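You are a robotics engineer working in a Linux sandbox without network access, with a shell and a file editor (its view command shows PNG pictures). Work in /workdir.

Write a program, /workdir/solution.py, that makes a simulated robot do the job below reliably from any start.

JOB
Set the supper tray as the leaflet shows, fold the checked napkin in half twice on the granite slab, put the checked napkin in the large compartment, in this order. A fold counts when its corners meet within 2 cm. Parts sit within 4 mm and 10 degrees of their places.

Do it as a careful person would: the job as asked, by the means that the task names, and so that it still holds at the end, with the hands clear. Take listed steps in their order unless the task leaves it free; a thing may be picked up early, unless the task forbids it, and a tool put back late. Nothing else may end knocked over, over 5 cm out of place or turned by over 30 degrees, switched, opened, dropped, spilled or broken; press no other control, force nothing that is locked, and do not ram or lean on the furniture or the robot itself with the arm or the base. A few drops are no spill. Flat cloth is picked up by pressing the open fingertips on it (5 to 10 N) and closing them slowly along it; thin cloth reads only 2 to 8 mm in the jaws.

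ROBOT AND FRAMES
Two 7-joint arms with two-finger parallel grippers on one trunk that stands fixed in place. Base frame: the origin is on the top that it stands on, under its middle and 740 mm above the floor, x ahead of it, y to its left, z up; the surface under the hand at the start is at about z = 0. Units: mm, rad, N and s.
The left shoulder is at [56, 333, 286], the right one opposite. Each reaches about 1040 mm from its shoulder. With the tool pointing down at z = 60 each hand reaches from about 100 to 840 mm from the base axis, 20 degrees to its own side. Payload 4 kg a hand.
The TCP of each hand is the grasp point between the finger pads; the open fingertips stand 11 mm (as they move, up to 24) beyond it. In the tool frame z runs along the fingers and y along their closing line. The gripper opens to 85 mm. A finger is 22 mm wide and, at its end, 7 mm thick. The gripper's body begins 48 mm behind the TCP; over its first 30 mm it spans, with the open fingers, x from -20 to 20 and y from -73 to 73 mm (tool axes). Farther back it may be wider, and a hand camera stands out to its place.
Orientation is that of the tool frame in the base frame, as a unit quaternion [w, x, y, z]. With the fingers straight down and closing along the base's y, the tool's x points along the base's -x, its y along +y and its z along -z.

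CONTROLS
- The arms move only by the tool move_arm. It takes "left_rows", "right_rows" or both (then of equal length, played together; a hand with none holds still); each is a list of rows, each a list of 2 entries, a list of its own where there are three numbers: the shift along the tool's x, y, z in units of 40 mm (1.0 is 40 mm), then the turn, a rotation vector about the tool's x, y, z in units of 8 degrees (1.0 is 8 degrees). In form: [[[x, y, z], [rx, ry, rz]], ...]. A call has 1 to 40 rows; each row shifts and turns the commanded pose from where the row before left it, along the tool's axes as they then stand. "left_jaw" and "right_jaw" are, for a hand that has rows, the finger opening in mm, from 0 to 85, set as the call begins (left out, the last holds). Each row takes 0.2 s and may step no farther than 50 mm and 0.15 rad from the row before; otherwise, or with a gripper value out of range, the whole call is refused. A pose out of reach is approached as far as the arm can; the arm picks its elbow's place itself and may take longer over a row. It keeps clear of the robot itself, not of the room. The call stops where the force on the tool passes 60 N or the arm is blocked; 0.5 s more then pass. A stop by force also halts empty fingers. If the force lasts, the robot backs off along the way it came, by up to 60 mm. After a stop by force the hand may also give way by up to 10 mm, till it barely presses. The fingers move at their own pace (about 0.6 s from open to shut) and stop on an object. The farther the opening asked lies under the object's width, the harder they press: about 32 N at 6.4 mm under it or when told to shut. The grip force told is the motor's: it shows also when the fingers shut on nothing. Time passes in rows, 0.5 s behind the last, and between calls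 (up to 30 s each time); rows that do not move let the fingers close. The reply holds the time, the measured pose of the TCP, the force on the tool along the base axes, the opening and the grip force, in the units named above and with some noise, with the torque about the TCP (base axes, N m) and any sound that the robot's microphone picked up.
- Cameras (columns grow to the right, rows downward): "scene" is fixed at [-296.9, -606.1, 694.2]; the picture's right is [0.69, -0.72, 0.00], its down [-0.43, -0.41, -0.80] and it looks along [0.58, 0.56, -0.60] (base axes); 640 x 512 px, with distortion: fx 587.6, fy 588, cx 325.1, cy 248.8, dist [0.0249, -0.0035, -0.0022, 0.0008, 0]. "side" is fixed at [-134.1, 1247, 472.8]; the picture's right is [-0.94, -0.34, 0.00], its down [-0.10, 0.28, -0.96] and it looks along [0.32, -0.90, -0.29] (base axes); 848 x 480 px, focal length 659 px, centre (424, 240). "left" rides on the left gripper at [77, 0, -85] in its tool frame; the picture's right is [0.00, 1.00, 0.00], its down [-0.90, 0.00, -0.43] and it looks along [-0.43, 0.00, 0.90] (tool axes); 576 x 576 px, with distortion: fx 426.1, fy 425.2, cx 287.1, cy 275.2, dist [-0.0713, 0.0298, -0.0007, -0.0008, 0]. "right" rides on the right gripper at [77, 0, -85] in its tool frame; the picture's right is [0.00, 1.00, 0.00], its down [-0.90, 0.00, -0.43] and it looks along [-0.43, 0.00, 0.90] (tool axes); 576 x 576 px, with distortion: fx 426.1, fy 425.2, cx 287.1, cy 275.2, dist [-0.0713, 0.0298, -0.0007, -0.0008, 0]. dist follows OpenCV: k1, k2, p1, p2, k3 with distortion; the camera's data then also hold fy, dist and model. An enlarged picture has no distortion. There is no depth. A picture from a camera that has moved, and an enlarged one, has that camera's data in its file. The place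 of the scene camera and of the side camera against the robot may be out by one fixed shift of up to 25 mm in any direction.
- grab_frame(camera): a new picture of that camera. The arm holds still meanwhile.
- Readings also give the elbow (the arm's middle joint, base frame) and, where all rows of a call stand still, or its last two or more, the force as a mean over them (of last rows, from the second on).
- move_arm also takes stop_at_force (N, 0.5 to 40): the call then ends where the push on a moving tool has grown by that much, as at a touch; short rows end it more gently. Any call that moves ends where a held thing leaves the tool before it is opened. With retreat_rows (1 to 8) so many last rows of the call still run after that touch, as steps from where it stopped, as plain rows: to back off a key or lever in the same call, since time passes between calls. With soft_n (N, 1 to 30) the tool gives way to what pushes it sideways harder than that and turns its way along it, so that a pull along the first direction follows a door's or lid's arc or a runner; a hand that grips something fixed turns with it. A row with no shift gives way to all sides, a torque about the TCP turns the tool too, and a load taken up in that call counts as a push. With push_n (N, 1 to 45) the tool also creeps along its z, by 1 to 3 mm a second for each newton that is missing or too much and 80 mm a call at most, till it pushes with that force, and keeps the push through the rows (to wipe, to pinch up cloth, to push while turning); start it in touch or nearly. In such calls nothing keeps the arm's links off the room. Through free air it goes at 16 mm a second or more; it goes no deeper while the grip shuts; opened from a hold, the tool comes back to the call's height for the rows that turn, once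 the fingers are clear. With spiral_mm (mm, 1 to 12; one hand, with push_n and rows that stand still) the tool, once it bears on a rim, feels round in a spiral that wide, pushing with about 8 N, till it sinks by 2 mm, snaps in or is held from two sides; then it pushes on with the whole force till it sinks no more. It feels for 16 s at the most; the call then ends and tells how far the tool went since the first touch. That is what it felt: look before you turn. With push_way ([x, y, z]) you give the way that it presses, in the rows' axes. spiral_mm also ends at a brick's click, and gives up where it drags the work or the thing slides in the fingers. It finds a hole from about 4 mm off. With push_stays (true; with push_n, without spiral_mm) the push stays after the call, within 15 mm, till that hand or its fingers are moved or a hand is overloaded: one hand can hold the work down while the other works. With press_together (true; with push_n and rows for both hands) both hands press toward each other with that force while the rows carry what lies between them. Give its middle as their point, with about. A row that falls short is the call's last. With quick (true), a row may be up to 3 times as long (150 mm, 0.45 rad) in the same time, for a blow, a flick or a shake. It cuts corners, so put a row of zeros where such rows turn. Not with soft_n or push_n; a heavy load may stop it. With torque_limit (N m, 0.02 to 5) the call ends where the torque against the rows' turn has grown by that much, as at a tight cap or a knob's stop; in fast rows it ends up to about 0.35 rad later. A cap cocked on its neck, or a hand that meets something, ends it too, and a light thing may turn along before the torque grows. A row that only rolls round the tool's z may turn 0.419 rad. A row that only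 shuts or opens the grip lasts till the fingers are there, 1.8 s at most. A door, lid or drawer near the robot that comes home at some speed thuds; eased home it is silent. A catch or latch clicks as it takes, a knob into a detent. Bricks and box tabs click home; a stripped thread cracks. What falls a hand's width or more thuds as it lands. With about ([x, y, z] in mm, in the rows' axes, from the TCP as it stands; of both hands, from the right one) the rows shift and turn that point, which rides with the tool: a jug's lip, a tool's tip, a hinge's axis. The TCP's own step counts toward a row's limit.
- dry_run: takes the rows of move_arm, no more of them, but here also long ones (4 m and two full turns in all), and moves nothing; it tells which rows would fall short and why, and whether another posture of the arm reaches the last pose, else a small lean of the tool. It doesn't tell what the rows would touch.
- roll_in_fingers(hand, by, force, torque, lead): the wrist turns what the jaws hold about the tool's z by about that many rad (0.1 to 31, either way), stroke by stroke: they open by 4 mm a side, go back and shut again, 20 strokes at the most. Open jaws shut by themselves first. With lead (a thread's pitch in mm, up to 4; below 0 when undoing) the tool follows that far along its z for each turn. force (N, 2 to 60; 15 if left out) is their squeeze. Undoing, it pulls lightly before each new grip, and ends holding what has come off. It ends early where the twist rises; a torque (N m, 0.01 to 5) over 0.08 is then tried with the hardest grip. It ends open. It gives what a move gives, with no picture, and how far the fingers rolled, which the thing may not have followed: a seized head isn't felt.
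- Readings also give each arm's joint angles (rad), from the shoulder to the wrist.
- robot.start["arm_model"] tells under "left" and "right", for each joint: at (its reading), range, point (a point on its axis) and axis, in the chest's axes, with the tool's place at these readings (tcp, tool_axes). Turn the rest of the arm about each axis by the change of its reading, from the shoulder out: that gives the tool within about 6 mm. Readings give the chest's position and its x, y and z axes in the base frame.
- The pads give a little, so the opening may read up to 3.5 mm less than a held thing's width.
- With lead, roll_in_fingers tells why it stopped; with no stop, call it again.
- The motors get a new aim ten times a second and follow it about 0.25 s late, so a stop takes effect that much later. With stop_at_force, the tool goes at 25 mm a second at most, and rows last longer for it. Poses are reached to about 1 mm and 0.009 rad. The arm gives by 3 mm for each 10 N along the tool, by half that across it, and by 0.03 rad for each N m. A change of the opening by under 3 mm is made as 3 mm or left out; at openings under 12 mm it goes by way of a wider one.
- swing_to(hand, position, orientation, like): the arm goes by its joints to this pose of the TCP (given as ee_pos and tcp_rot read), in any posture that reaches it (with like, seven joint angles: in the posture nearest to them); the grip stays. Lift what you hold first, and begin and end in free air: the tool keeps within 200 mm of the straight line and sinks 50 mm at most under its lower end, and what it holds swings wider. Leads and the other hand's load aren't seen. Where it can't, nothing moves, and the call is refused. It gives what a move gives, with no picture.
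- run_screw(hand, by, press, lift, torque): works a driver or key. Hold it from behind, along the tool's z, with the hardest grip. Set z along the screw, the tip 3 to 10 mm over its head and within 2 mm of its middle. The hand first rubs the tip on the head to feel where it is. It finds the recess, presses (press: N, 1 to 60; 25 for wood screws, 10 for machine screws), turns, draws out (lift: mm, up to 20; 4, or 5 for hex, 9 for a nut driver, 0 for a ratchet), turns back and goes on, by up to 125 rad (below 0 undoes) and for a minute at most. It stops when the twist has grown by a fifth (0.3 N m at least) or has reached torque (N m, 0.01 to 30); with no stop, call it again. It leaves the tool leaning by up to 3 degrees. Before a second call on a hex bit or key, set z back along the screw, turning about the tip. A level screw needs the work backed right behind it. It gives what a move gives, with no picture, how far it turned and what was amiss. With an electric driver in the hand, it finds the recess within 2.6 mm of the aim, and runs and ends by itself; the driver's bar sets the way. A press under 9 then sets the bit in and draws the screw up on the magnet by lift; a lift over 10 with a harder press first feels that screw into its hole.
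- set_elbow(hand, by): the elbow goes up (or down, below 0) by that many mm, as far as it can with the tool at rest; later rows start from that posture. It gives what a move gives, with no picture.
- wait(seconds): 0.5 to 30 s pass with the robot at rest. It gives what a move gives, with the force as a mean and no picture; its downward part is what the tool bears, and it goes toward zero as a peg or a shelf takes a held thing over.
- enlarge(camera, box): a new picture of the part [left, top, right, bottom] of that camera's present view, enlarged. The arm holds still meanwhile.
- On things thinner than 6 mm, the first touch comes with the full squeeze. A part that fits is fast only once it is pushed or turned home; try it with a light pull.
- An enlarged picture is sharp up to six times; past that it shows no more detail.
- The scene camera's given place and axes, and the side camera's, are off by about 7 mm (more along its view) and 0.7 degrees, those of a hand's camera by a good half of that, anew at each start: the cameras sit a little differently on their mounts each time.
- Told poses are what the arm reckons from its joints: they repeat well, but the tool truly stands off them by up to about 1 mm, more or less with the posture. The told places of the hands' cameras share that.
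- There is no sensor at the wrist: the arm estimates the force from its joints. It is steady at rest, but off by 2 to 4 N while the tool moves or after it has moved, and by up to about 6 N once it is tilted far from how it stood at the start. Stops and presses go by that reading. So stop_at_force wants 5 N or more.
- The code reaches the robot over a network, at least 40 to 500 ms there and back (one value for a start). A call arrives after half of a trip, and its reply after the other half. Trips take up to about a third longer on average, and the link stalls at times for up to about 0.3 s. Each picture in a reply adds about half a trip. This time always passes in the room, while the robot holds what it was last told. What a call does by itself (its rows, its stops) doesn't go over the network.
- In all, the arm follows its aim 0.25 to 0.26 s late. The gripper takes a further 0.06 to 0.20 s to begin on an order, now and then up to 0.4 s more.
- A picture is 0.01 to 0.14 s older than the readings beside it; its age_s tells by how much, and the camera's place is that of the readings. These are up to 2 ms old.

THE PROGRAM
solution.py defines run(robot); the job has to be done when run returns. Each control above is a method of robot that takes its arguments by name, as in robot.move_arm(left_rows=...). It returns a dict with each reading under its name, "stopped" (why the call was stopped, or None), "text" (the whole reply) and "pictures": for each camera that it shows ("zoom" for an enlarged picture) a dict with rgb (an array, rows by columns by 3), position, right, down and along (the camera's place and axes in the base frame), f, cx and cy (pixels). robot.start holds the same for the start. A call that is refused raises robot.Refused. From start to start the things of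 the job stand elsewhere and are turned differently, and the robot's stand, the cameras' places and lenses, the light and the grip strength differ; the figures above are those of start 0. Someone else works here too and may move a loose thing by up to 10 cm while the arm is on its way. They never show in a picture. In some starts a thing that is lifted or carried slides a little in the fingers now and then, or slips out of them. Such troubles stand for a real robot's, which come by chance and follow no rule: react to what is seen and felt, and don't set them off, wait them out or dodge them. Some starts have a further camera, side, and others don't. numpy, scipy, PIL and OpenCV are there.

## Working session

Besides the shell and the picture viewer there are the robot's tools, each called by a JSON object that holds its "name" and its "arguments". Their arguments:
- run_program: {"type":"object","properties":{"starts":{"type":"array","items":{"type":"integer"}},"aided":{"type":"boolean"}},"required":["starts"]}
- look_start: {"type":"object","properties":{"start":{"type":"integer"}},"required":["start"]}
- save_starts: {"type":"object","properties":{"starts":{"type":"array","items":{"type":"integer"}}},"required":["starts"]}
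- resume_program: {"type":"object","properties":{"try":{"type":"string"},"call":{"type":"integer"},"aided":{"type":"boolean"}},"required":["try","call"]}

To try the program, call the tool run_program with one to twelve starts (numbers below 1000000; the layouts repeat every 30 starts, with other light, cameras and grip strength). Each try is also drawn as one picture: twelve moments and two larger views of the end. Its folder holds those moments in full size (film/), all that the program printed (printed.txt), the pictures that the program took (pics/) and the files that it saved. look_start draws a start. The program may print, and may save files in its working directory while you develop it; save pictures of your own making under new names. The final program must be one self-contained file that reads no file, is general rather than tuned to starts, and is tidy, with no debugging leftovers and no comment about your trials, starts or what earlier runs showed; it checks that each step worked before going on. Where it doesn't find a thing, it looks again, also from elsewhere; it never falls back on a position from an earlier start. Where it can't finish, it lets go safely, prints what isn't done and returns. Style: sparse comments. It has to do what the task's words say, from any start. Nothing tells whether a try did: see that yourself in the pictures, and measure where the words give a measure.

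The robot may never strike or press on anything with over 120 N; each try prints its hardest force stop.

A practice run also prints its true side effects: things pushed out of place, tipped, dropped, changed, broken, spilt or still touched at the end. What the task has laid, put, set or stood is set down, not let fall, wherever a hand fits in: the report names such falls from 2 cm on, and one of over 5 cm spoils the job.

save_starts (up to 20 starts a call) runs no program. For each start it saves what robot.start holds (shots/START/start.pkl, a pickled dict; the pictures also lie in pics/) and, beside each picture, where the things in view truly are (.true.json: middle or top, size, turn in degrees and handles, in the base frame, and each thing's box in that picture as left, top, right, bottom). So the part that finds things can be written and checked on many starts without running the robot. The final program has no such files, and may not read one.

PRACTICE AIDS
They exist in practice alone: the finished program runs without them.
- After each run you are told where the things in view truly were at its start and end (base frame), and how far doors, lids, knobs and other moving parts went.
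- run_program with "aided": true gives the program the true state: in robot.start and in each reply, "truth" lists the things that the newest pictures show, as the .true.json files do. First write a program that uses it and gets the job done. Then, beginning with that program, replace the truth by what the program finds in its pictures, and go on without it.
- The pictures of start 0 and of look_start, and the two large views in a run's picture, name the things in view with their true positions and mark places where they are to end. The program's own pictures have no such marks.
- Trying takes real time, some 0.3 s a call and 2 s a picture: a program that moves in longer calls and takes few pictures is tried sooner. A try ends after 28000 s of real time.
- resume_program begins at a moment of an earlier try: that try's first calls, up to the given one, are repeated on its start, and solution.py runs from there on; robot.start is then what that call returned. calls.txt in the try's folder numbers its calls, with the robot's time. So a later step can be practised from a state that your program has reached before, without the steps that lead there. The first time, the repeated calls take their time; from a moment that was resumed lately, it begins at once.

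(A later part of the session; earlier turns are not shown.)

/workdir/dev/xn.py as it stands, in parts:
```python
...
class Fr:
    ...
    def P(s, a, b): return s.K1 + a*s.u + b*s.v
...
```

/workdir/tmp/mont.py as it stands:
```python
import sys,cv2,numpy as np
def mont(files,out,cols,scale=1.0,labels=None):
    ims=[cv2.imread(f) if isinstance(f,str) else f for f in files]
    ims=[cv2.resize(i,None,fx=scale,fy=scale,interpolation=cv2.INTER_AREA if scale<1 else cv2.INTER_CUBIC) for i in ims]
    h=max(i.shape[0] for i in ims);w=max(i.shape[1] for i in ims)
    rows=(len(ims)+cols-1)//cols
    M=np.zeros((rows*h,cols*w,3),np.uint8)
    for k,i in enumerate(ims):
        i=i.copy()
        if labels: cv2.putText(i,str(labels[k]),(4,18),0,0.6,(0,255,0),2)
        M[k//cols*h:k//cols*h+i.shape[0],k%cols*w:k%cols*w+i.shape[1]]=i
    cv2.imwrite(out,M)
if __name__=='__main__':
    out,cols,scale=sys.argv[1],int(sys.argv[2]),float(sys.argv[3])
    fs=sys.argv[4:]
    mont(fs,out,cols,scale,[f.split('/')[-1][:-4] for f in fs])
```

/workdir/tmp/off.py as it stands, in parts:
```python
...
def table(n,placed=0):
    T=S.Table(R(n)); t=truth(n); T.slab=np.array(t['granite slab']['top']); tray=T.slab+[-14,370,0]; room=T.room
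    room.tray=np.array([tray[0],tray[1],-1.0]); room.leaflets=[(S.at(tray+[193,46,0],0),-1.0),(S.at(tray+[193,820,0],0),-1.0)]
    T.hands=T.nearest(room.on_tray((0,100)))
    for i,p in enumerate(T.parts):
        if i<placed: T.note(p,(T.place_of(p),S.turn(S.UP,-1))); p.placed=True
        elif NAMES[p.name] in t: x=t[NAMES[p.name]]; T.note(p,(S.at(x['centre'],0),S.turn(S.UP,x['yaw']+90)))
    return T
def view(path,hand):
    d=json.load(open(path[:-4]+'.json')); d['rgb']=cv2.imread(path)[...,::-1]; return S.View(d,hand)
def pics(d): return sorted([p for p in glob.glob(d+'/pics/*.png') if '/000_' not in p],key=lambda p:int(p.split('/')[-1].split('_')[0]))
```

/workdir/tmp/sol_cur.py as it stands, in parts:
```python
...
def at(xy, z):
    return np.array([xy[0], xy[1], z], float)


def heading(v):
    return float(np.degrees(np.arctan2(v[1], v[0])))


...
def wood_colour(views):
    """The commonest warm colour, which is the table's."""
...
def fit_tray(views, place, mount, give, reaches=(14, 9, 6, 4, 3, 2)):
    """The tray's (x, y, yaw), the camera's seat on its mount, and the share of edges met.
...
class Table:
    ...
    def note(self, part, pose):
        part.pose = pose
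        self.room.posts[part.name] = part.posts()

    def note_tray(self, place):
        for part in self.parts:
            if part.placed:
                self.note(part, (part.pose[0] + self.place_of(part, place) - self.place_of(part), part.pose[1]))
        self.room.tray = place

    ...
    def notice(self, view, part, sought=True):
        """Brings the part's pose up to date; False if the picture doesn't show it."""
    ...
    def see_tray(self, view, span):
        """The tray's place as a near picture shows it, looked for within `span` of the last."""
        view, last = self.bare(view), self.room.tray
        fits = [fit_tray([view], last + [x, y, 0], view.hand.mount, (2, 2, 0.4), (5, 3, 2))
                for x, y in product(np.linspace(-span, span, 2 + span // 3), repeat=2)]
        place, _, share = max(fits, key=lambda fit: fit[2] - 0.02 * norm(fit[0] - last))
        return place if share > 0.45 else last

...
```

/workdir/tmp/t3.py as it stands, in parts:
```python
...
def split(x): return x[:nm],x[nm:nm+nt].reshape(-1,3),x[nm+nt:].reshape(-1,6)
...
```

```bash
cd /workdir/tmp; cat > rp.py <<'E'
from off import *
def setup(d,side='right',placed=0):
    n=int(d.split('start')[1]); T=table(n,placed); H=[h for h in T.hands if h.side==side][0]; P={int(p.split('/')[-1][:3]):p for p in pics(d)}
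    mine=[k for k in P if P[k].endswith(side+'.png')]
    H.wood=S.wood_colour([view(P[k],H) for k in mine[:3]])
    place,H.mount,share=S.fit_tray([view(P[k],H) for k in mine[3:6]],T.room.tray,H.mount,(10,10,1.5,*S.MOUNT_GIVE)); H.calibrated=True; T.note_tray(place); print('tray',place,H.mount,share)
    def V(k,gap=85):
        H.readings[side+'_finger_gap']=gap; return view(P[k],H)
    return T,H,V
def show(p): return '%s ax %s x %.0f'%(p[0],(p[1][:,2]*100).round(),S.heading(p[1][:,0]))
E
python - <<'E'
from rp import *
T,H,V=setup('/workdir/runs/052_start100103',placed=4); p=T.parts[4]
for k,g in ((115,85),(118,54)): print(k,T.notice(V(k,g),p),show(p.pose))
t=T.see_tray(V(128),14); print('tray',t); T.note_tray(t); print('again',T.see_tray(V(128),14),T.see_tray(V(132),14))
for start in ((420,60),(420,30),(420,0)):
  T.note(p,(S.at(start,0),np.eye(3)))
  for k,g in ((130,85),(132,85),(135,85),(138,85),(140,54),(142,85),(145,54),(147,85)): print(k,T.notice(V(k,g),p),show(p.pose))
E
```

```text
tray [ 357.3 -151.4   -0.7] [ 2.5  1.7  0.3 -0.2  0.2  0. ] 0.9838022165387894
115 True [448.8 175.9  -0.5] ax [  0.  -1. 100.] x 29
118 True [447.8 174.7  -0.5] ax [  0.  -1. 100.] x 29
tray [ 357.3 -151.4   -0.7]
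again [ 357.3 -151.4   -0.7] [ 357.3 -151.4   -0.7]
130 False [420.  60.   0.] ax [  0.   0. 100.] x 0
132 True [401.4  31.3  17.6] ax [ 67. -74.  -7.] x 45
135 True [410.6  19.3   3.3] ax [ 36. -33.  87.] x 8
138 True [410.5  19.8   3.6] ax [ 36. -34.  87.] x 22
140 True [399.8  32.   17.6] ax [ 70. -71.  -7.] x 47
142 True [410.3  21.2   3.4] ax [ 37. -36.  86.] x 31
145 True [399.9  32.1  17.6] ax [ 70. -71.  -7.] x 47
147 True [400.3  32.   17.6] ax [ 69. -72.  -7.] x 46
130 False [420.  30.   0.] ax [  0.   0. 100.] x 0
132 True [401.4  31.3  17.6] ax [ 67. -74.  -7.] x 45
135 True [410.6  19.3   3.3] ax [ 36. -33.  87.] x 8
138 True [410.5  19.8   3.6] ax [ 36. -34.  87.] x 22
140 True [399.8  32.   17.6] ax [ 70. -71.  -7.] x 47
142 True [410.3  21.2   3.4] ax [ 37. -36.  86.] x 31
145 True [399.9  32.1  17.6] ax [ 70. -71.  -7.] x 47
147 True [400.3  32.   17.6] ax [ 69. -72.  -7.] x 46
130 True [400.8  30.8  17.6] ax [ 68. -73.  -7.] x 45
132 True [411.8  23.8   3.7] ax [ 27. -55.  79.] x 26
135 True [406.7  23.    1.9] ax [ 46. -43.  78.] x 38
138 True [406.6  23.4   1.9] ax [ 46. -43.  78.] x 37
140 True [399.8  32.1  17.6] ax [ 70. -71.  -7.] x 47
142 True [411.   20.5   3.4] ax [ 35. -34.  87.] x 10
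145 True [399.9  32.1  17.6] ax [ 70. -71.  -7.] x 47
147 True [400.3  32.   17.6] ax [ 69. -72.  -7.] x 46
```

```bash
cd /workdir; d=runs/052_start100110; awk '{printf "%s:%s%s ", $1,$2,substr($4,1,1)}' $d/calls.txt | cut -c1100-; cd tmp; python - <<'E'
from off import *
from mont import mont
P=pics('/workdir/runs/052_start100110'); print(len(P)); P=P[36:66]
mont([cv2.resize(cv2.imread(p),(250,250),interpolation=cv2.INTER_AREA) for p in P],'/workdir/tmp/m1.png',6,1,[p.split('/')[-1][:5] for p in P])
E
```

```text
7.9s 114:300.5m 115:300.7g 116:306.4m 117:306.6g 118:309.8m 119:323.6s 120:326.6m 121:326.8g 122:327.8m 123:330.1m 124:330.2g 125:331.6m 126:337.7m 127:341.0m 128:342.1m 129:343.3m 130:346.5m 131:354.2s 132:356.1m 133:356.3g 134:359.3m 135:359.4g 136:360.4m 137:362.8m 138:363.9m 139:365.8m 140:365.9g 141:374.3m 142:374.5g 143:375.5m 144:377.9m 145:379.0m 146:380.9m 147:381.1g 148:390.3m 149:391.8m 150:400.6m 151:402.0m 152:402.2g 153:404.2m 154:404.4g 155:408.6m 156:408.7g 157:412.9m 158:413.0g 159:415.7m 160:418.2m 161:419.2m 162:428.0m 163:429.5m 164:438.2m 165:439.3m 166:439.5g 167:448.8m 168:449.9m 169:459.0m 170:460.1m 171:460.2g 172:461.2m 173:463.7m 174:464.7m 175:473.5m 176:474.6m 177:483.4m 178:484.5m 179:484.6g 180:491.3m 181:491.5g 182:494.1m 183:496.6m 184:497.6m 185:499.6m 186:499.7g 187:507.9m 188:508.1g 189:509.0m 190:511.5m 191:512.5m 192:514.6m 193:514.8g 194:524.0m 195:525.5m 196:534.4m 197:535.4m 198:535.6g 199:535.9g 200:536.8m 201:539.3m 202:540.4m 203:549.1m 204:550.2m 205:558.9m 206:560.0m 207:560.2g 208:569.3m 209:570.4m 210:579.1m 211:580.6m 212:580.8g 213:581.8m 214:584.2m 215:585.3m 216:594.1m 217:595.1m 218:604.2m 219:605.3m 220:605.5g 221:608.0m 222:614.5s 223:617.8m 224:617.9g 225:618.9m 226:621.4m 227:622.5m 228:631.3m 229:632.4m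 
59
```

View /workdir/tmp/m1.png

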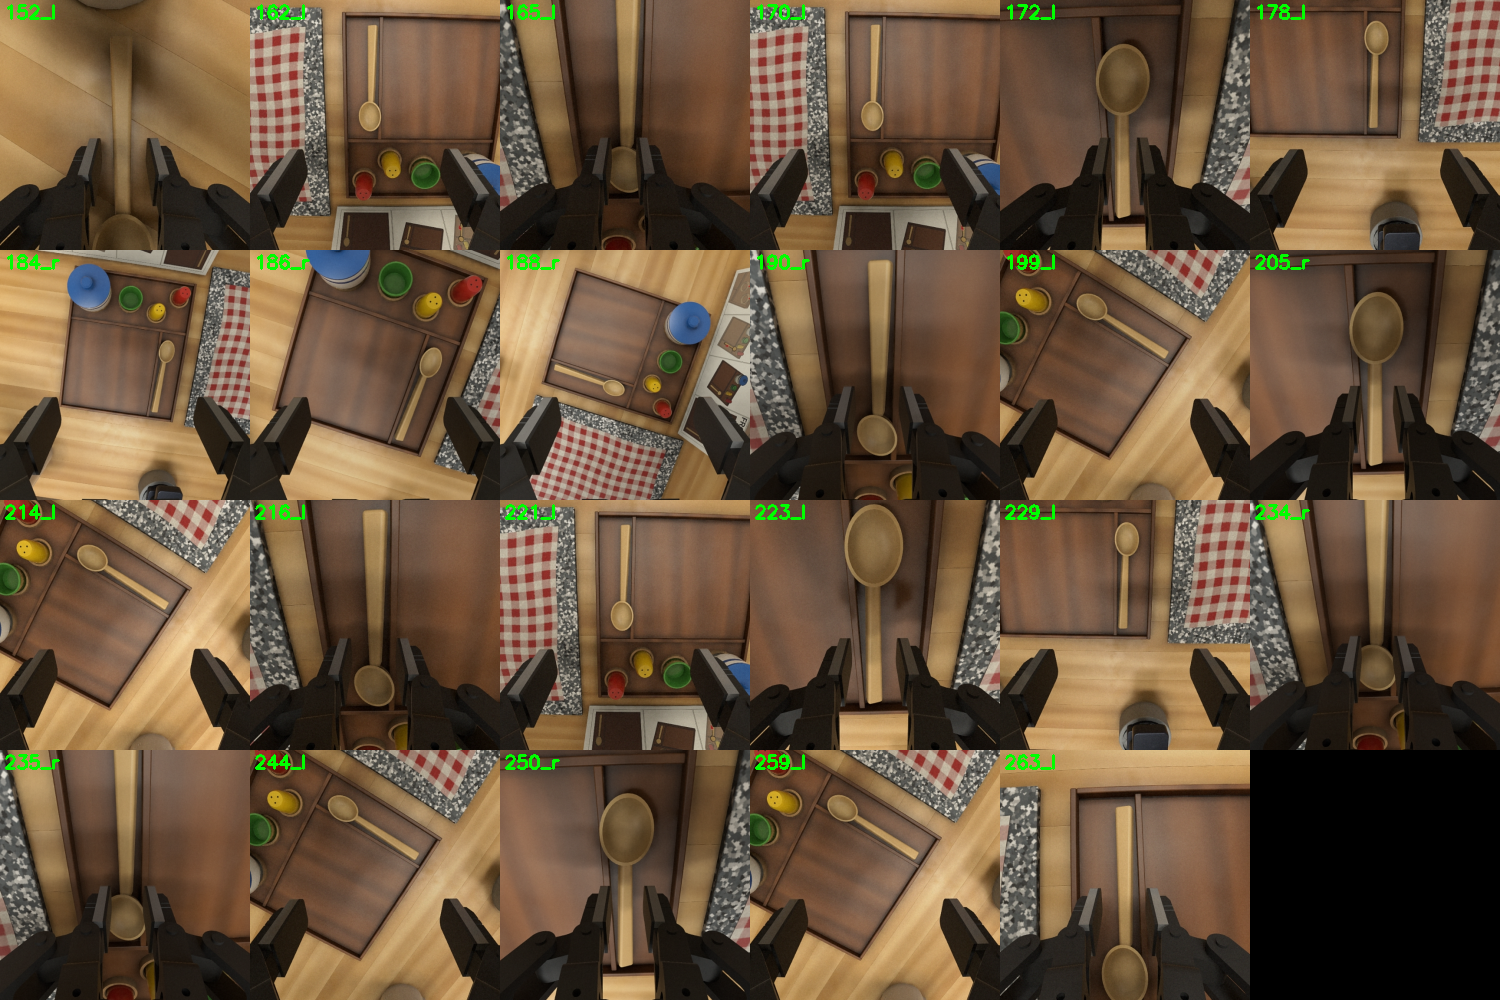

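```bash
cd /workdir; for d in runs/02[4-9]_* runs/03[0-3]_*; do t=$(grep -h -E '^LOC (stopped|put|take|trouble|plan_move|see_tray|sits .*False)' $d/log.txt 2>/dev/null | sed -E 's/LOC //; s/stopped stopped in row ([0-9]+) \([a-z]* hand\): the held thing left the tool.*/SLIP\1/; s/array\(//g; s/np.float64//g; s/ +/ /g' | cut -c1-70 | tr '\n' '|' | cut -c1-330); echo "${d#runs/} $t $(cut -c1-60 $d/printed.txt | head -1)"; done | sed 's/_start/ /' | awk 'NF>2' | tail -62
```

```text
024 5400  Traceback (most recent call last):
024 5401  Traceback (most recent call last):
024 5402 stopped stopped in row 7 (left hand): the force on the tool changed by|stopped stopped in row 9 (left hand): the force on the tool changed by|stopped stopped in row 10 (left hand): the force on the tool changed b|stopped stopped in row 10 (left hand): the force on the tool changed b|stopped stopped in row 8 (left hand): the forc 
024 5403  Traceback (most recent call last):
024 5404  Traceback (most recent call last):
024 5406  Traceback (most recent call last):
024 5407  Traceback (most recent call last):
024 5410  Traceback (most recent call last):
024 5411  Traceback (most recent call last):
024 5413  Traceback (most recent call last):
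024 5414  Traceback (most recent call last):
024 5423  Traceback (most recent call last):
025 5430  Traceback (most recent call last):
025 5431 stopped stopped in row 10 (right hand): the force on the tool changed |stopped stopped in row 10 (right hand): the force on the tool changed |stopped stopped in row 10 (right hand): the force on the tool changed |stopped stopped in row 11 (right hand): the force on the tool changed |stopped stopped in row 10 (right hand): the fo 
025 5433 stopped stopped in row 6 (right hand): the force on the tool changed b|stopped stopped in row 9 (right hand): the force on the tool changed b|stopped stopped in row 10 (right hand): the force on the tool changed |stopped stopped in row 10 (right hand): the force on the tool changed |stopped stopped in row 10 (right hand): the fo 
025 5434 stopped stopped in row 10 (right hand): the force on the tool changed |stopped stopped in row 9 (right hand): the force on the tool changed b|stopped stopped in row 5 (right hand): the force on the tool changed b|stopped stopped in row 7 (right hand): the force on the tool changed b|stopped stopped in row 8 (right hand): the for 
025 5436  Traceback (most recent call last):
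025 5437 stopped stopped in row 10 (left hand): the force on the tool changed b|stopped stopped in row 10 (left hand): the force on the tool changed b|stopped stopped in row 10 (left hand): the force on the tool changed b|stopped stopped in row 9 (left hand): the force on the tool changed by|stopped stopped in row 10 (left hand): the for 
025 5440 stopped stopped in row 10 (left hand): the force on the tool changed b|stopped stopped in row 10 (left hand): the force on the tool changed b|stopped stopped in row 8 (left hand): the force on the tool changed by|stopped stopped in row 10 (left hand): the force on the tool changed b|stopped stopped in row 10 (left hand): the for 
025 5441 stopped stopped in row 10 (left hand): the force on the tool changed b|stopped stopped in row 10 (left hand): the force on the tool changed b|stopped stopped in row 10 (left hand): the force on the tool changed b|stopped stopped in row 10 (left hand): the force on the tool changed b|stopped stopped in row 10 (left hand): the for Traceback (most recent call last):
025 5443 stopped stopped in row 10 (left hand): the force on the tool changed b|stopped stopped in row 10 (left hand): the force on the tool changed b|stopped stopped in row 10 (left hand): the force on the tool changed b|stopped stopped in row 10 (left hand): the force on the tool changed b|stopped stopped in row 10 (left hand): the for 
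025 5444 stopped stopped in row 10 (right hand): the force on the tool changed |stopped stopped in row 8 (right hand): the force on the tool changed b|stopped stopped in row 8 (right hand): the force on the tool changed b|stopped stopped in row 9 (right hand): the force on the tool changed b|stopped stopped in row 10 (right hand): the fo 
025 5451  Traceback (most recent call last):
025 5453 stopped stopped in row 8 (right hand): the force on the tool changed b|SLIP2|stopped stopped in row 10 (right hand): the force on the tool changed |stopped stopped in row 10 (right hand): the force on the tool changed |stopped stopped in row 10 (right hand): the force on the tool changed |stopped stopped in row 10 (right hand):  
026 5460 see_tray [0. 0. 0.] #37|see_tray [0. 0. 0.] #43| Traceback (most recent call last):
026 5463 take cup (False, 30.3, [-0.2, -2.4, 0. ])) #24|stopped stopped in row 3 (right hand): the arm was blocked (arm near t|trouble in travel the arm was stopped on its way: stopped in row 3 (ri|trouble in look_for the arm was stopped on its way: stopped in row 3 (|trouble in travel the arm was stopped on its way: out of reach|trouble Traceback (most recent call last):
027 5461 see_tray [0. 0. 0.] #41|sits cup (False, 'high 1.1', 'off', [-5.4, -1.7]), 'lean', [-0.5, -0.9|put cup False #41|see_tray [0. 0. 0.] #53|see_tray [-2.3 3.2 0.8] #60|sits cup (False, 'high 3.7', 'off', [-7.3, 4.5]), 'lean', [-0.9, 2.6])|put cup False #60|see_tray [-2.7 2.7 0.7] #71|see_tray [-0.4 2.5 0.1] #78|see_tray [0.1 2.6 0. solution.py:781: RuntimeWarning: divide by zero encountered 
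027 5462 take cup (False, 30.7, [-7. , -9.5, 0. ])) #30|see_tray [0. 0. 0.] #41|see_tray [0. 0. 0.] #48|sits cup (False, 'high 2.2', 'off', [-11. , -6.9]), 'lean', [-0.6, 0.4|put cup False #48|see_tray [0. 0. 0.] #61|sits cup (False, 'high 12.4', 'off', [0., 0.]), 'lean', [-1.7, 0.2]), |put cup False #68|see_tray [0. 0. 0.] #79|see_tray  Traceback (most recent call last):
027 5463 take pepper (False, 54.4, [57.5, 4.9, 0. ])) #94|see_tray [-4.7 0.2 0.1] #151|sits spoon (False, 'high 3.0', 'off', [-0.2, 0.6]), 'lean', [0., 0.]),|put spoon False #151|sits spoon (False, 'high 2.9', 'off', [-3. , 0.3]), 'lean', [0., 0.]),|put spoon False #168|see_tray [-4.9 0.1 0.2] #185|sits spoon (False, 'high 2.9', 'off', [ 
027 5467 take cup (False, 30.1, [-4.2, -9.3, 9.5])) #31|see_tray [0. 0. 0.] #42|stopped stopped in row 3 (left hand): it sank and bears again, or is h|see_tray [-5.1 -2.6 -1.8] #49|sits cup (False, 'high 4.2', 'off', [-5.9, 3.1]), 'lean', [-2.2, -7.1]|put cup False #49|see_tray [0. 0. 0.] #62|stopped stopped in row 3 (left hand): it sank solution.py:781: RuntimeWarning: divide by zero encountered 
027 5471 take cup (False, 30.0, [ 0.5, -9.1, 5.7])) #29|take cup (False, 30.0, [-11. , -5.2, 5.7])) #34|take cup (False, 29.6, [-3.4, -8.2, 5.7])) #40|take cup (False, 30.8, [-10.9, -5.4, 5.7])) #45|take cup (False, 30.4, [-3.6, -8.1, 5.7])) #51|take cup (False, 29.6, [-10.9, -5.7, 5.7])) #56|take cup (False, 30.4, [-3.4, -8.1, 5.7])) #6 Traceback (most recent call last):
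027 5473 take cup (False, 30.0, [ 1. , -8.4, 4.6])) #30|see_tray [0. 0. 0.] #41|see_tray [0. 0. 0.] #48|sits cup (np.False_, 'high -3.1', 'off', [-2.6, -0.3]), 'lean', [-0.4,|put cup False #48|take cup (False, 30.5, [-8. , -8.1, 9.1])) #52|see_tray [0. 0. 0.] #65|sits cup (False, 'high 9.1', 'off', [0., 0.]), 'lean', [ 7.5, -2.2]), |put  solution.py:781: RuntimeWarning: divide by zero encountered 
027 5478 take cup (False, 30.1, [-29.7, -46.4, 0. ])) #31|SLIP10|put cover False #58|take cover (False, 45.0, [-0.2, 1.6, 14.7])) #64|take cover (False, 45.0, [-0.7, 1.6, 14.7])) #68|take cover (False, 45.0, [-0.7, 1.7, 14.7])) #72|take cover (False, 45.0, [-0.8, 1.8, 14.7])) #76|take cover (False, 45.0, [-0.5, 1.6, 14.7])) #80|take cove Traceback (most recent call last):
027 5483 take cup (False, 29.6, [-6.1, -9.6, 2.2])) #26|take cup (False, 30.0, [ 9. , -9.6, 2.2])) #31|see_tray [0. 0. 0.] #44|sits cup (False, 'high 10.2', 'off', [0., 0.]), 'lean', [-2.4, -0.6]),|put cup False #51|take cup (False, 30.0, [-24.7, -11.7, 15. ])) #56|take cup (False, 30.0, [-26.8, -1.8, 19.9])) #60|take cup (False, 29.6, [ solution.py:781: RuntimeWarning: divide by zero encountered 
028 5462 see_tray [0. 0. 0.] #36|SLIP18|put salt False #85|trouble in look_for the salt wasn't found|take salt (False, 53.9, [ 76.4, 340.3, 6. ])) #131|take salt (False, 53.9, [ 78.1, 338.9, 11.3])) #137|take salt (False, 53.9, [ 78.1, 337.7, 10.2])) #141|take salt (False, 53.9, [ 77.3, 337.6, 12.2])) #145|take salt (False, 53.9, [ 78.3, Traceback (most recent call last):
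028 5471 take cover (False, 44.4, [ 34.2, -59.7, 0. ])) #49|trouble in travel the arm can't swing there|trouble in take the arm can't swing there| 
028 5478 stopped stopped in row 3 (left hand): it sank and bears again, or is h|SLIP21|put salt False #90|see_tray [ 2.2 4.4 -0.1] #100|see_tray [ 3.5 4.2 -0.9] #106|take spoon (False, 30.1, [-63. , 0.3, 0. ])) #130| 
028 5483 take cover (False, 44.8, [ 1.4, -0.3, 0. ])) #43|stopped stopped in row 3 (right hand): it sank and bears again, or is |SLIP13|put spoon False #122|take spoon (False, 30.0, [ 1.5, -0.4, 0. ])) #129|take spoon (False, 30.8, [ 1. , -0.4, 0. ])) #136|take spoon (False, 30.4, [ 1.1, -0.4, 0. ])) #143|take spoon (False, 30.4, [ 1.4,  Traceback (most recent call last):
028 5491 take dish (False, 71.9, [-0.6, 1.8, 0. ])) #63|see_tray [ 1.9 2.4 -0.2] #96|sits salt (False, 'off', [ 2.9, -1.6]), 'true', ([1. , 0.5, 0. ]), 0, |put salt False #96| 
028 5497 take pepper (False, 54.2, [ 0.3, -1.6, 0. ])) #101|see_tray [0. 0. 0.] #133| 
029 5483 sits dish (False, 'off', [-0.4, -3. ]), 'true', ([-0.1, -0.2, -2. ]), |take dish (False, 72.0, [2.6, 7.1, 4.4])) #75|stopped stopped in row 3 (right hand): it sank and bears again, or is | 
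031 5883 SLIP2| 
031 6033 SLIP3| 
```

```bash
cd /workdir; for d in runs/03[0-3]_*; do t=$(grep -h -E '^LOC (stopped|put|take|trouble|plan_move|see_tray|sits .*False)' $d/log.txt 2>/dev/null | sed -E 's/LOC //; s/stopped stopped in row ([0-9]+) \([a-z]* hand\): the held thing left the tool.*/SLIP\1/; s/array\(//g; s/np.float64//g; s/ +/ /g' | cut -c1-50 | tr '\n' '|' | cut -c1-230); echo -n "${d#runs/} $t $(grep -c . $d/log.txt); "; done | sed 's/_start/ /g'; echo; grep -h -B1 -A6 "left the tool" runs/028_*/log.txt | cut -c1-230 | head -30
```

```text
030 5521  25; 030 5581  23; 031 5883 SLIP2| 124; 031 5913  121; 031 5943  131; 031 5973  118; 031 6003  25; 031 6033 SLIP3| 124; 032 6483  24; 032 6513  22; 032 6543  22; 032 6573  20; 032 6603  27; 032 6633  52; 032 6661  21; 032 6691  24; 032 6721  20; 032 6751  20; 032 6781  22; 032 6811  20; 033 6843  40; 033 6873  40; 033 6903  38; 033 6933  36; 033 6963  38; 033 6993  34; 033 7022  37; 033 7052  37; 033 7082  41; 033 7112  37; 033 7142  39; 033 7172  39; 
185.3 move_arm left {'left_rows': 1, 'left_jaw': 0.0} -> [488.4, 571.7, 37.1] F [-1.1, -2.1, 1.8] T [0.3, -0.12, 0.21] gap 30.7 24.8 q [0.01, 0.93, 0.89, 1.72, -0.88, 0.94, -1.9]  real 2.0
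189.5 move_arm left {'left_rows': 32} -> [374.7, 315.8, 88.5] F [-1.0, -0.3, 0.4] T [0.04, -0.01, 0.03] gap 0.0 19.0 q [0.66, 0.5, 0.83, 2.26, -0.65, 0.64, -1.63] ['stopped in row 18 (left hand): the held thing left the tool; the 
LOC stopped stopped in row 18 (left hand): the held thing left the tool; the commanded pose is now the measured one
LOC moved soup cup [ 461.  290.   40. -150.    0.] [ 459.  282.   40. -149.    0.] call 83 move_arm [374.7 315.8  88.5]
LOC moved soup cup cover [ 460.  290.   84. -108.    0.] [ 458.  282.   84. -107.    0.] call 83 move_arm [374.7 315.8  88.5]
LOC moved relish dish [460. 206.  22. -86.   0.] [459. 198.  22. -85.   0.] call 83 move_arm [374.7 315.8  88.5]
LOC moved supper tray [356. 202.   9. -91.   0.] [355. 193.   9. -90.   0.] call 83 move_arm [374.7 315.8  88.5]
190.7 move_arm left {'left_rows': 1, 'left_jaw': 54.0} -> [374.6, 315.9, 88.3] F [-1.3, -0.4, 0.3] T [0.04, -0.04, 0.03] gap 53.9 0.1 q [0.65, 0.5, 0.83, 2.26, -0.65, 0.64, -1.63]  real 2.1
192.1 move_arm left {'left_rows': 4} -> [374.4, 315.8, 158.1] F [-0.3, -0.5, 0.8] T [-0.01, 0.01, -0.15] gap 53.9 0.2 q [0.84, 0.34, 1.02, 2.17, -0.4, 0.83, -1.86]  real 1.5
--
213.6 move_arm left {'left_rows': 1, 'left_jaw': 0.0} -> [493.2, 541.9, 37.4] F [-1.5, -1.3, -0.5] T [0.07, -0.29, -0.02] gap 31.9 26.8 q [-0.27, 0.76, 0.28, 1.73, -0.31, 0.69, 1.28]  real 2.1
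218.1 move_arm left {'left_rows': 34} -> [367.4, 233.1, 88.5] F [-2.1, 1.6, 0.0] T [-0.48, -0.23, -0.23] gap 0.0 21.1 q [0.31, 0.41, 0.01, 2.22, -0.01, 0.52, 1.44] ['stopped in row 21 (left hand): the held thing left the tool; the
LOC stopped stopped in row 21 (left hand): the held thing left the tool; the commanded pose is now the measured one
219.4 move_arm left {'left_rows': 1, 'left_jaw': 54.0} -> [367.5, 232.8, 88.6] F [-2.2, 2.4, -0.1] T [-0.77, -0.24, -0.36] gap 53.9 0.1 q [0.31, 0.41, 0.01, 2.22, -0.01, 0.52, 1.45]  real 1.2
220.8 move_arm left {'left_rows': 4} -> [367.4, 233.5, 159.2] F [-2.9, 0.0, -1.9] T [-0.14, -0.44, -0.06] gap 53.9 0.1 q [0.3, 0.25, 0.0, 2.12, -0.0, 0.77, 1.44]  real 1.3
LOC put salt False #90
223.1 move_arm left {'left_rows': 6, 'left_jaw': 85.0} -> [367.9, 287.4, 235.1] F [-1.2, 0.3, -0.7] T [-0.36, -0.35, -0.06] gap 84.9 0.1 q [-0.02, 0.1, 0.09, 2.04, -0.28, 1.05, 1.82]  real 2.2
232.6 move_arm left {'left_rows': 38, 'left_jaw': 54.0} -> [398.6, 293.3, 104.3] F [-2.7, 0.8, -0.2] T [-0.3, -0.4, -0.21] gap 53.9 0.1 q [0.67, 0.48, 0.76, 2.16, -0.52, 0.7, -1.92]  real 7.8
233.8 move_arm left {'left_rows': 1} -> [399.4, 292.5, 104.6] F [-1.8, 0.9, -1.7] T [-0.29, -0.17, -0.1] gap 53.9 0.2 q [0.67, 0.48, 0.76, 2.16, -0.52, 0.7, -1.92]  real 1.1
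--
243.4 move_arm right {'right_rows': 1, 'right_jaw': 0.0} -> [276.7, 144.8, 27.6] F [-0.7, 0.5, 2.1] T [-0.14, -0.34, 0.17] gap 12.4 34.5 q [0.68, 1.11, -0.78, 1.3, 0.54, 1.17, 2.1]  real 1.4
246.3 move_arm right {'right_rows': 24} -> [287.0, -37.5, 61.6] F [-0.3, 1.5, -0.1] T [-0.12, -0.08, 0.16] gap 0.0 28.7 q [0.29, 0.85, -0.83, 1.84, 0.55, 0.96, 2.13] ['stopped in row 13 (right hand): the held thing left the tool; 
LOC stopped stopped in row 13 (right hand): the held thing left the tool; the commanded pose is now the measured one
247.5 move_arm right {'right_rows': 1, 'right_jaw': 30.0} -> [287.1, -37.8, 61.7] F [-0.7, 1.7, 0.8] T [-0.18, -0.18, 0.18] gap 30.0 0.1 q [0.29, 0.85, -0.83, 1.84, 0.55, 0.96, 2.14]  real 1.9
248.9 move_arm right {'right_rows': 4} -> [287.4, -37.4, 132.4] F [-0.6, 1.4, 0.5] T [-0.19, -0.28, 0.2] gap 30.0 0.2 q [0.24, 0.74, -0.93, 1.78, 0.45, 1.12, 2.19]  real 1.3
LOC put spoon False #122
251.4 move_arm right {'right_rows': 6, 'right_jaw': 85.0} -> [331.0, -11.4, 235.1] F [-0.8, 0.7, 1.3] T [-0.17, -0.33, 0.24] gap 85.2 0.1 q [0.26, 0.7, -1.0, 1.46, 0.43, 1.48, 2.39]  real 2.3
254.7 move_arm right {'right_rows': 6, 'right_jaw': 30.0} -> [277.8, 7.1, 65.2] F [-1.4, 1.1, 2.3] T [-0.26, -0.36, 0.24] gap 30.0 0.1 q [0.36, 0.84, -0.79, 1.8, 0.45, 0.9, 1.88]  real 2.3
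255.7 move_arm right {'right_rows': 1} -> [280.9, 6.0, 65.8] F [-1.9, 0.6, 1.5] T [-0.25, -0.56, -0.07] gap 30.0 0.0 q [0.36, 0.84, -0.78, 1.8, 0.45, 0.9, 1.88]  real 2.8
```

```bash
cd /workdir; sed -n '80,240p' dev/b_view.py; cat tmp/mc.py | cut -c1-240; cat dev/x22.py | cut -c1-200; cat tmp/build2.sh
```

```text
    """The commonest warm colour, which is the table's."""
    rgb = np.vstack([view.colours(1.5)[view.free > 0][::7] for view in views])
    a, b = hues(rgb)
    near = (a > 0.1) & (a < 0.6) & (b > 0.33) & (b < 1.0) & (rgb[:, 1] > 0.5 * np.percentile(rgb[:, 1], 80))
    for _ in range(4):
        near = (np.hypot(a - np.median(a[near]), b - np.median(b[near])) < 0.12) & (rgb[:, 1] > 45)
    return np.median(rgb[near], axis=0)


def grid(centre, yaw, half, step=1.0):
    """Points on the level of `centre`; rows run along `yaw`, columns across it."""
    a, b = (np.arange(-h, h + step / 2, step) for h in np.broadcast_to(half, 2))
    return centre + a[:, None, None] * way(yaw) + b[None, :, None] * way(yaw + 90)


def find_edges(view, image, pixels, across, reach):
    """Where `image` falls most steeply along each normal, and how steeply (0 where it is hidden)."""
    steps = np.arange(-reach - 2, reach + 2.1, 0.5)
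    line = (pixels[:, None] + steps[:, None] * across[:, None]).astype(np.float32)
    seen, profile = (cv2.remap(i, line[..., 0], line[..., 1], cv2.INTER_LINEAR) for i in (view.free, image))
    fall = -2 * ndimage.gaussian_filter1d(profile, 1.5, order=1, axis=1, mode="nearest")
    best = np.argmax((fall * (1 - 0.4 * (steps / (reach + 1)) ** 2))[:, 3:-3], axis=1) + 3
    rows = np.arange(len(best))
    a, b, c = (fall[rows, best + k] for k in (-1, 0, 1))
    offset = steps[best] + 0.5 * np.clip(0.5 * (a - c) / np.minimum(a - 2 * b + c, -1e-6), -1, 1)
    return pixels + offset[:, None] * across, b * seen[rows, best] * seen[:, len(steps) // 2]


def tray_edges():
    """Top edges of the rim and the rings, their normals from light to dark, and from where they show:
    1 from the light side, -1 from the dark side, 0 from both."""
    edges = []
    for sign, t, (inset, side) in product((1, -1), np.linspace(-0.94, 0.94, 36), ((0, -1), (TRAY_WALL, 0))):
        edges.append([sign * (TRAY[0] - inset), t * TRAY[1], TRAY[2], -sign, 0, 0, side])
        edges.append([t * TRAY[0], sign * (TRAY[1] - inset), TRAY[2], 0, -sign, 0, side])
    for (x, y, radius), angle in product(RINGS.values(), range(0, 360, 10)):
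        edges.append([*(at((x, y), RING_TOP) + radius * way(angle)), *way(angle), 1])
        edges.append([*(at((x, y), RING_TOP) + (radius - 4.3) * way(angle)), *-way(angle), 1])
    edges = np.array(edges)
    return edges[:, :3], edges[:, 3:6], edges[:, 6]


def fit_tray(views, place, mount, give, reaches=(14, 9, 6, 4, 3, 2)):
    """The tray's (x, y, yaw), the camera's seat on its mount, and the share of edges met.
    give: how far the first three or all nine of these figures may be off."""
    points, normals, side = tray_edges()
    first, give, images = np.concatenate([place, mount]), np.array(give, float), []
    for view in views:
        rgb = view.colours()
        images.append((rgb[..., 1] - 0.8 * rgb[..., 2]) * 2 / np.percentile(rgb[view.free > 0, 1], 70))

    def figures(x):
        return first + np.pad(x * give, (0, 9 - len(x)))

    def placed(x):
        for view in views:
            view.seat(figures(x)[3:])
        return points @ turn(UP, figures(x)[2]).T + at(figures(x), 0)

    def misses(x):
        world = placed(x)
        return np.concatenate([np.sum((view.project(world[use]) - pixels) * across, axis=1)
                               for view, (use, pixels, across) in zip(views, found)])

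    x = np.zeros(len(give))
    for reach in reaches:
        world, darkward, found, expected = placed(x), normals @ turn(UP, place[2]).T, [], 0
        for view, image in zip(views, images):
            pixels, across = view.across(world, darkward)
            pixels, steep = find_edges(view, image, pixels, across, reach)
            bare = (np.sum((world - view.position) * darkward, axis=1) * side >= 0) & (steep != 0)
            use = bare & (steep > 0.035)
            expected += bare.sum()
            found.append((use, pixels[use], across[use]))
        # The rim's two edges are easily confused, so the rings lead while the fit is coarse.
        trust = np.concatenate([np.where(side[use] > 0, 0.15, 0.15 if reach < 5 else 0.01) for use, _, _ in found])
        for _ in range(4):
            miss = misses(x)
            jac = np.array([misses(x + d) - miss for d in 0.01 * np.eye(len(x))]) * 100
            weight = trust / (1 + (3 * miss / reach) ** 2)
            x = x - np.linalg.solve(jac * weight @ jac.T + np.eye(len(x)), jac @ (weight * miss) + x)
    return figures(x)[:3], figures(x)[3:], float(np.sum(np.abs(misses(x)) < 1.3) / max(expected, 40))


def mosaic(views, points):
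    """The table seen from above, each spot from the nearest view; NaN where none shows it."""
    nearest, plan = np.full(points.shape[:2], np.inf), np.full(points.shape, np.nan, np.float32)
    for view in views:
        distance = np.where(view.sample(points, view.free) > 0, np.linalg.norm(points - view.position, axis=-1), np.inf)
        plan[distance < nearest] = view.sample(points, view.balanced(1.0))[distance < nearest]
        nearest = np.minimum(nearest, distance)
    return plan


def peaks(score, count, apart):
    """Indices of the highest local maxima."""
    tops = np.argwhere((score >= ndimage.maximum_filter(score, apart)) & (score > 0))
    return [tuple(i) for i in tops[np.argsort(-score[tuple(tops.T)])[:count]]]


def spot_tray(views):
    """Guesses (x, y, yaw) at the tray, the best first: a dark oblong with four light rings."""
    points = grid(at((400, 0), TRAY[2]), 0, (519, 1200), 3)
    light = np.log(np.clip(np.nan_to_num(mosaic(views, points)[..., 1], nan=0.7), 0.25, 1.0))
    found = []
    for yaw in range(0, 360, 4):
        local = grid(np.zeros(3), -yaw, 237, 3)
        beyond = np.max(np.abs(local[..., :2]) - TRAY[:2], axis=-1)
        rings = np.min([np.abs(np.hypot(local[..., 0] - x, local[..., 1] - y) - r + 2) for x, y, r in RINGS.values()], 0)
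        pairs = (np.abs(beyond - 10) < 8, np.abs(beyond + 10) < 8), (rings < 4, (np.abs(rings - 10) < 4) & (beyond < 0))
        rim, ring = (cv2.filter2D(light, -1, a / a.sum() - b / b.sum()) for a, b in pairs)
        score = np.minimum(rim, 3 * ring) + ring
        found += [(score[i], np.array([*points[i][:2], wrap(yaw)])) for i in peaks(score, 2, 40)]
    return [place for _, place in sorted(found, key=lambda f: -f[0])[:6]]


def spot_leaflets(views, tray, known=()):
    """The feet of the leaflets that stand behind the tray: the middle and the way they face from."""
    found = [(0.46, *leaflet) for leaflet in known]
    for yaw in tray[2] + np.arange(-8, 9, 2):
        points = grid(at(tray, 4) + 240 * way(yaw), yaw, (90, 1100), 2)
        rgb = np.nan_to_num(mosaic(views, points), nan=1.0)
        a, b = hues(rgb)
        paper = ndimage.minimum_filter(np.clip(-b / 0.25, 0, 1) * (a < -0.05) * (rgb[..., 1] > 0.4), (1, 7))
        bare = np.hypot(a, b) < 0.2
        foot = np.roll(ndimage.uniform_filter(paper, (3, 7)), -2, axis=0) * ndimage.maximum_filter(
            np.roll(bare, 3, axis=0), (5, 1))
        score = ndimage.uniform_filter(foot, (1, LEAFLET + 1), mode="constant")
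        score[:5] = score[-3:] = 0
        score *= np.abs(ndimage.uniform_filter(np.roll(1.0 * bare, 2, axis=0), (3, LEAFLET + 1))) ** 0.3
        found += [(score[i], at(points[i], 0), yaw) for i in peaks(score, 2, (200, LEAFLET))]
    leaflets = []
    for score, foot, yaw in sorted(found, key=lambda f: -f[0]):
        if score > 0.45 and all(norm(foot - other[0]) > 2 * LEAFLET for other in leaflets):
            leaflets.append((foot, yaw))
    return leaflets


def spot_napkin(views):
    points = grid(at((400, 0), SLAB_TOP), 0, (400, 1200), 4)
    a, b = hues(np.nan_to_num(mosaic(views, points), nan=1.0))
    red, white = (ndimage.gaussian_filter(1.0 * m, 4) for m in (a > 0.5, (b < -0.15) & (a < 0.1)))
    score = ndimage.gaussian_filter(np.minimum(np.minimum(red, white), 0.2), 24)
    return points[peaks(score, 1, 3)[0]] if score.max() > 0.06 else None


def spot_clutter(views, room, slab):
    """A map of the distance to other things that lie about, such as a board with food."""
    points = grid(at((400, 0), 12), 0, (400, 1200), 4)
    rgb = np.nan_to_num(mosaic(views, points), nan=1.0)
    odd = np.uint8((np.hypot(*hues(rgb)) > 0.17) & (np.minimum(rgb[..., 1], rgb[..., 2]) < 0.8))
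    odd *= (room.distance(points, ("table", "clutter")) > 30) & (np.linalg.norm(points - slab, axis=-1) > 290)
    odd = cv2.morphologyEx(cv2.morphologyEx(cv2.medianBlur(odd, 3), cv2.MORPH_CLOSE, disc(5)), cv2.MORPH_OPEN, disc(11))
    return points[0, 0, :2], 4, 4 * cv2.distanceTransform(1 - odd, cv2.DIST_L2, 3)
exec(open('/workdir/tmp/vl.py').read())
class Robot:
    class Refused(Exception): pass
    def __init__(s,n):
        s.start=pickle.load(open('/workdir/shots/%d/start.pkl'%(n%30),'rb')); s.r=dict(s.start); s.ch={h:Chain(s.start,h) for h in('left','right')}; s.rows=0; s.swings=0; s.worst=0; s.width=None
    def put(s,h,p,R,q):
        x,y,z,w=Rotation.from_matrix(R).as_quat(); s.r[h+'_ee_pos']=p.tolist(); s.r[h+'_tcp_rot']=[w,x,y,z]; s.r[h+'_joint angles']=q.tolist()
    def move_arm(s,**k):
        for h in('left','right'):
            if h+'_rows' not in k: continue
            p=np.array(s.r[h+'_ee_pos']); w,x,y,z=s.r[h+'_tcp_rot']; R=Rotation.from_quat([x,y,z,w]).as_matrix(); q=np.array([s.r[h+'_joint angles']])
            if h+'_jaw' in k: s.r[h+'_finger_gap']=max(k[h+'_jaw'],s.width or 0)
            for d,r in k[h+'_rows']:
                assert np.linalg.norm(d)*40<=50 and np.linalg.norm(r)*8<=8.6; s.rows+=1
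                p=p+R@np.array(d)*40; R=R@Rotation.from_rotvec(np.radians(8*np.array(r))).as_matrix(); q,m,pts=s.ch[h].approach(q,(p,R),3); s.worst=max(s.worst,s.ch[h].strain(q,m,pts)[0])
            s.put(h,p,R,q[0])
        return dict(s.r,text='',stopped=None)
    def swing_to(s,hand,position,orientation,like):
        w,x,y,z=orientation; s.swings+=1; s.put(hand,np.array(position),Rotation.from_quat([x,y,z,w]).as_matrix(),np.array(like)); return dict(s.r,text='',stopped=None)
Hand.picture=lambda s:None
def fit_part(v,p,pose,*a): return pose,1.0
def scene(l):
    r=Robot(l); T=Table(r); th=things(l); room=T.room; T.slab=np.array(th['granite slab']['top']); tr=T.slab+[-14,370,0]; room.tray=np.array([tr[0],tr[1],-1.]); room.leaflets=[(at(np.array(th['leaflet']['centre'])-[96,-2,0],0),-1.)]
    T.hands=T.nearest(room.on_tray((0,100)))
    for h in T.hands: h.calibrated=True
    for p in T.parts:
        T.note(p,(at(th[NAMES[p.name]]['centre'],0),turn(UP,th[NAMES[p.name]]['yaw']+90)))
        if isinstance(p,Pot): p.period=120
    return r,T,th
if __name__=='__main__' and sys.argv[0].endswith('mc.py'):
  for seed in range(int(sys.argv[1]),int(sys.argv[2])):
    l=seed%30; rng=np.random.default_rng(seed); r,T,th=scene(l); room=T.room; out=[]
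    T.see_tray=lambda v,s:room.tray; T.sits=lambda *a:True
    for part in T.parts:
        r.width=part.width; state=dict(n=0)
        def notice(view,p,sought=True):
            if sought:
                state['n']+=1
                if state['n']==2:
                    for _ in range(100):
                        pose=(p.pose[0]+rng.uniform(45,100)*way(rng.uniform(0,360)),turn(UP,rng.normal(0,10))@p.pose[1]); keep=room.posts['trunk']; room.posts['trunk']=keep[:3]
                        ok=room.distance(p.body(pose)*[1,1,0]+[0,0,5],(p.name,'table')).min()>15 and pose[0][1]<room.tray[1]+425-p.radius; room.posts['trunk']=keep
                        if ok: T.note(p,pose); break
            return True
        T.notice=notice; t=time.time(); r.worst=0
        try: T.set_part(part); out.append('%s %d %.1f %.0fs'%(part.name,state['n'],r.worst,time.time()-t))
        except Trouble as e: out.append('%s FAIL %s %s'%(part.name,part.pose[0][:2].round(),e)); T.note(part,(T.place_of(part),np.eye(3)))
    print(seed,' | '.join(out),r.rows,r.swings,flush=True)
def run(robot):
    for x in robot.start.get('truth', []): TRUTH[x['name']] = x
    T = Table(robot); T.survey(0)
    for part in T.parts: T.set_part(part)
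    TAG[0] = 'end'; T.hands[0].look_at(at(T.room.tray, 12), 440); log('LOC done', T.hands[0].readings['time'])
#!/bin/bash
cd /workdir; cat dev/[a-g]_*.py dev/xn.py dev/xp.py dev/$1.py > solution.py
```

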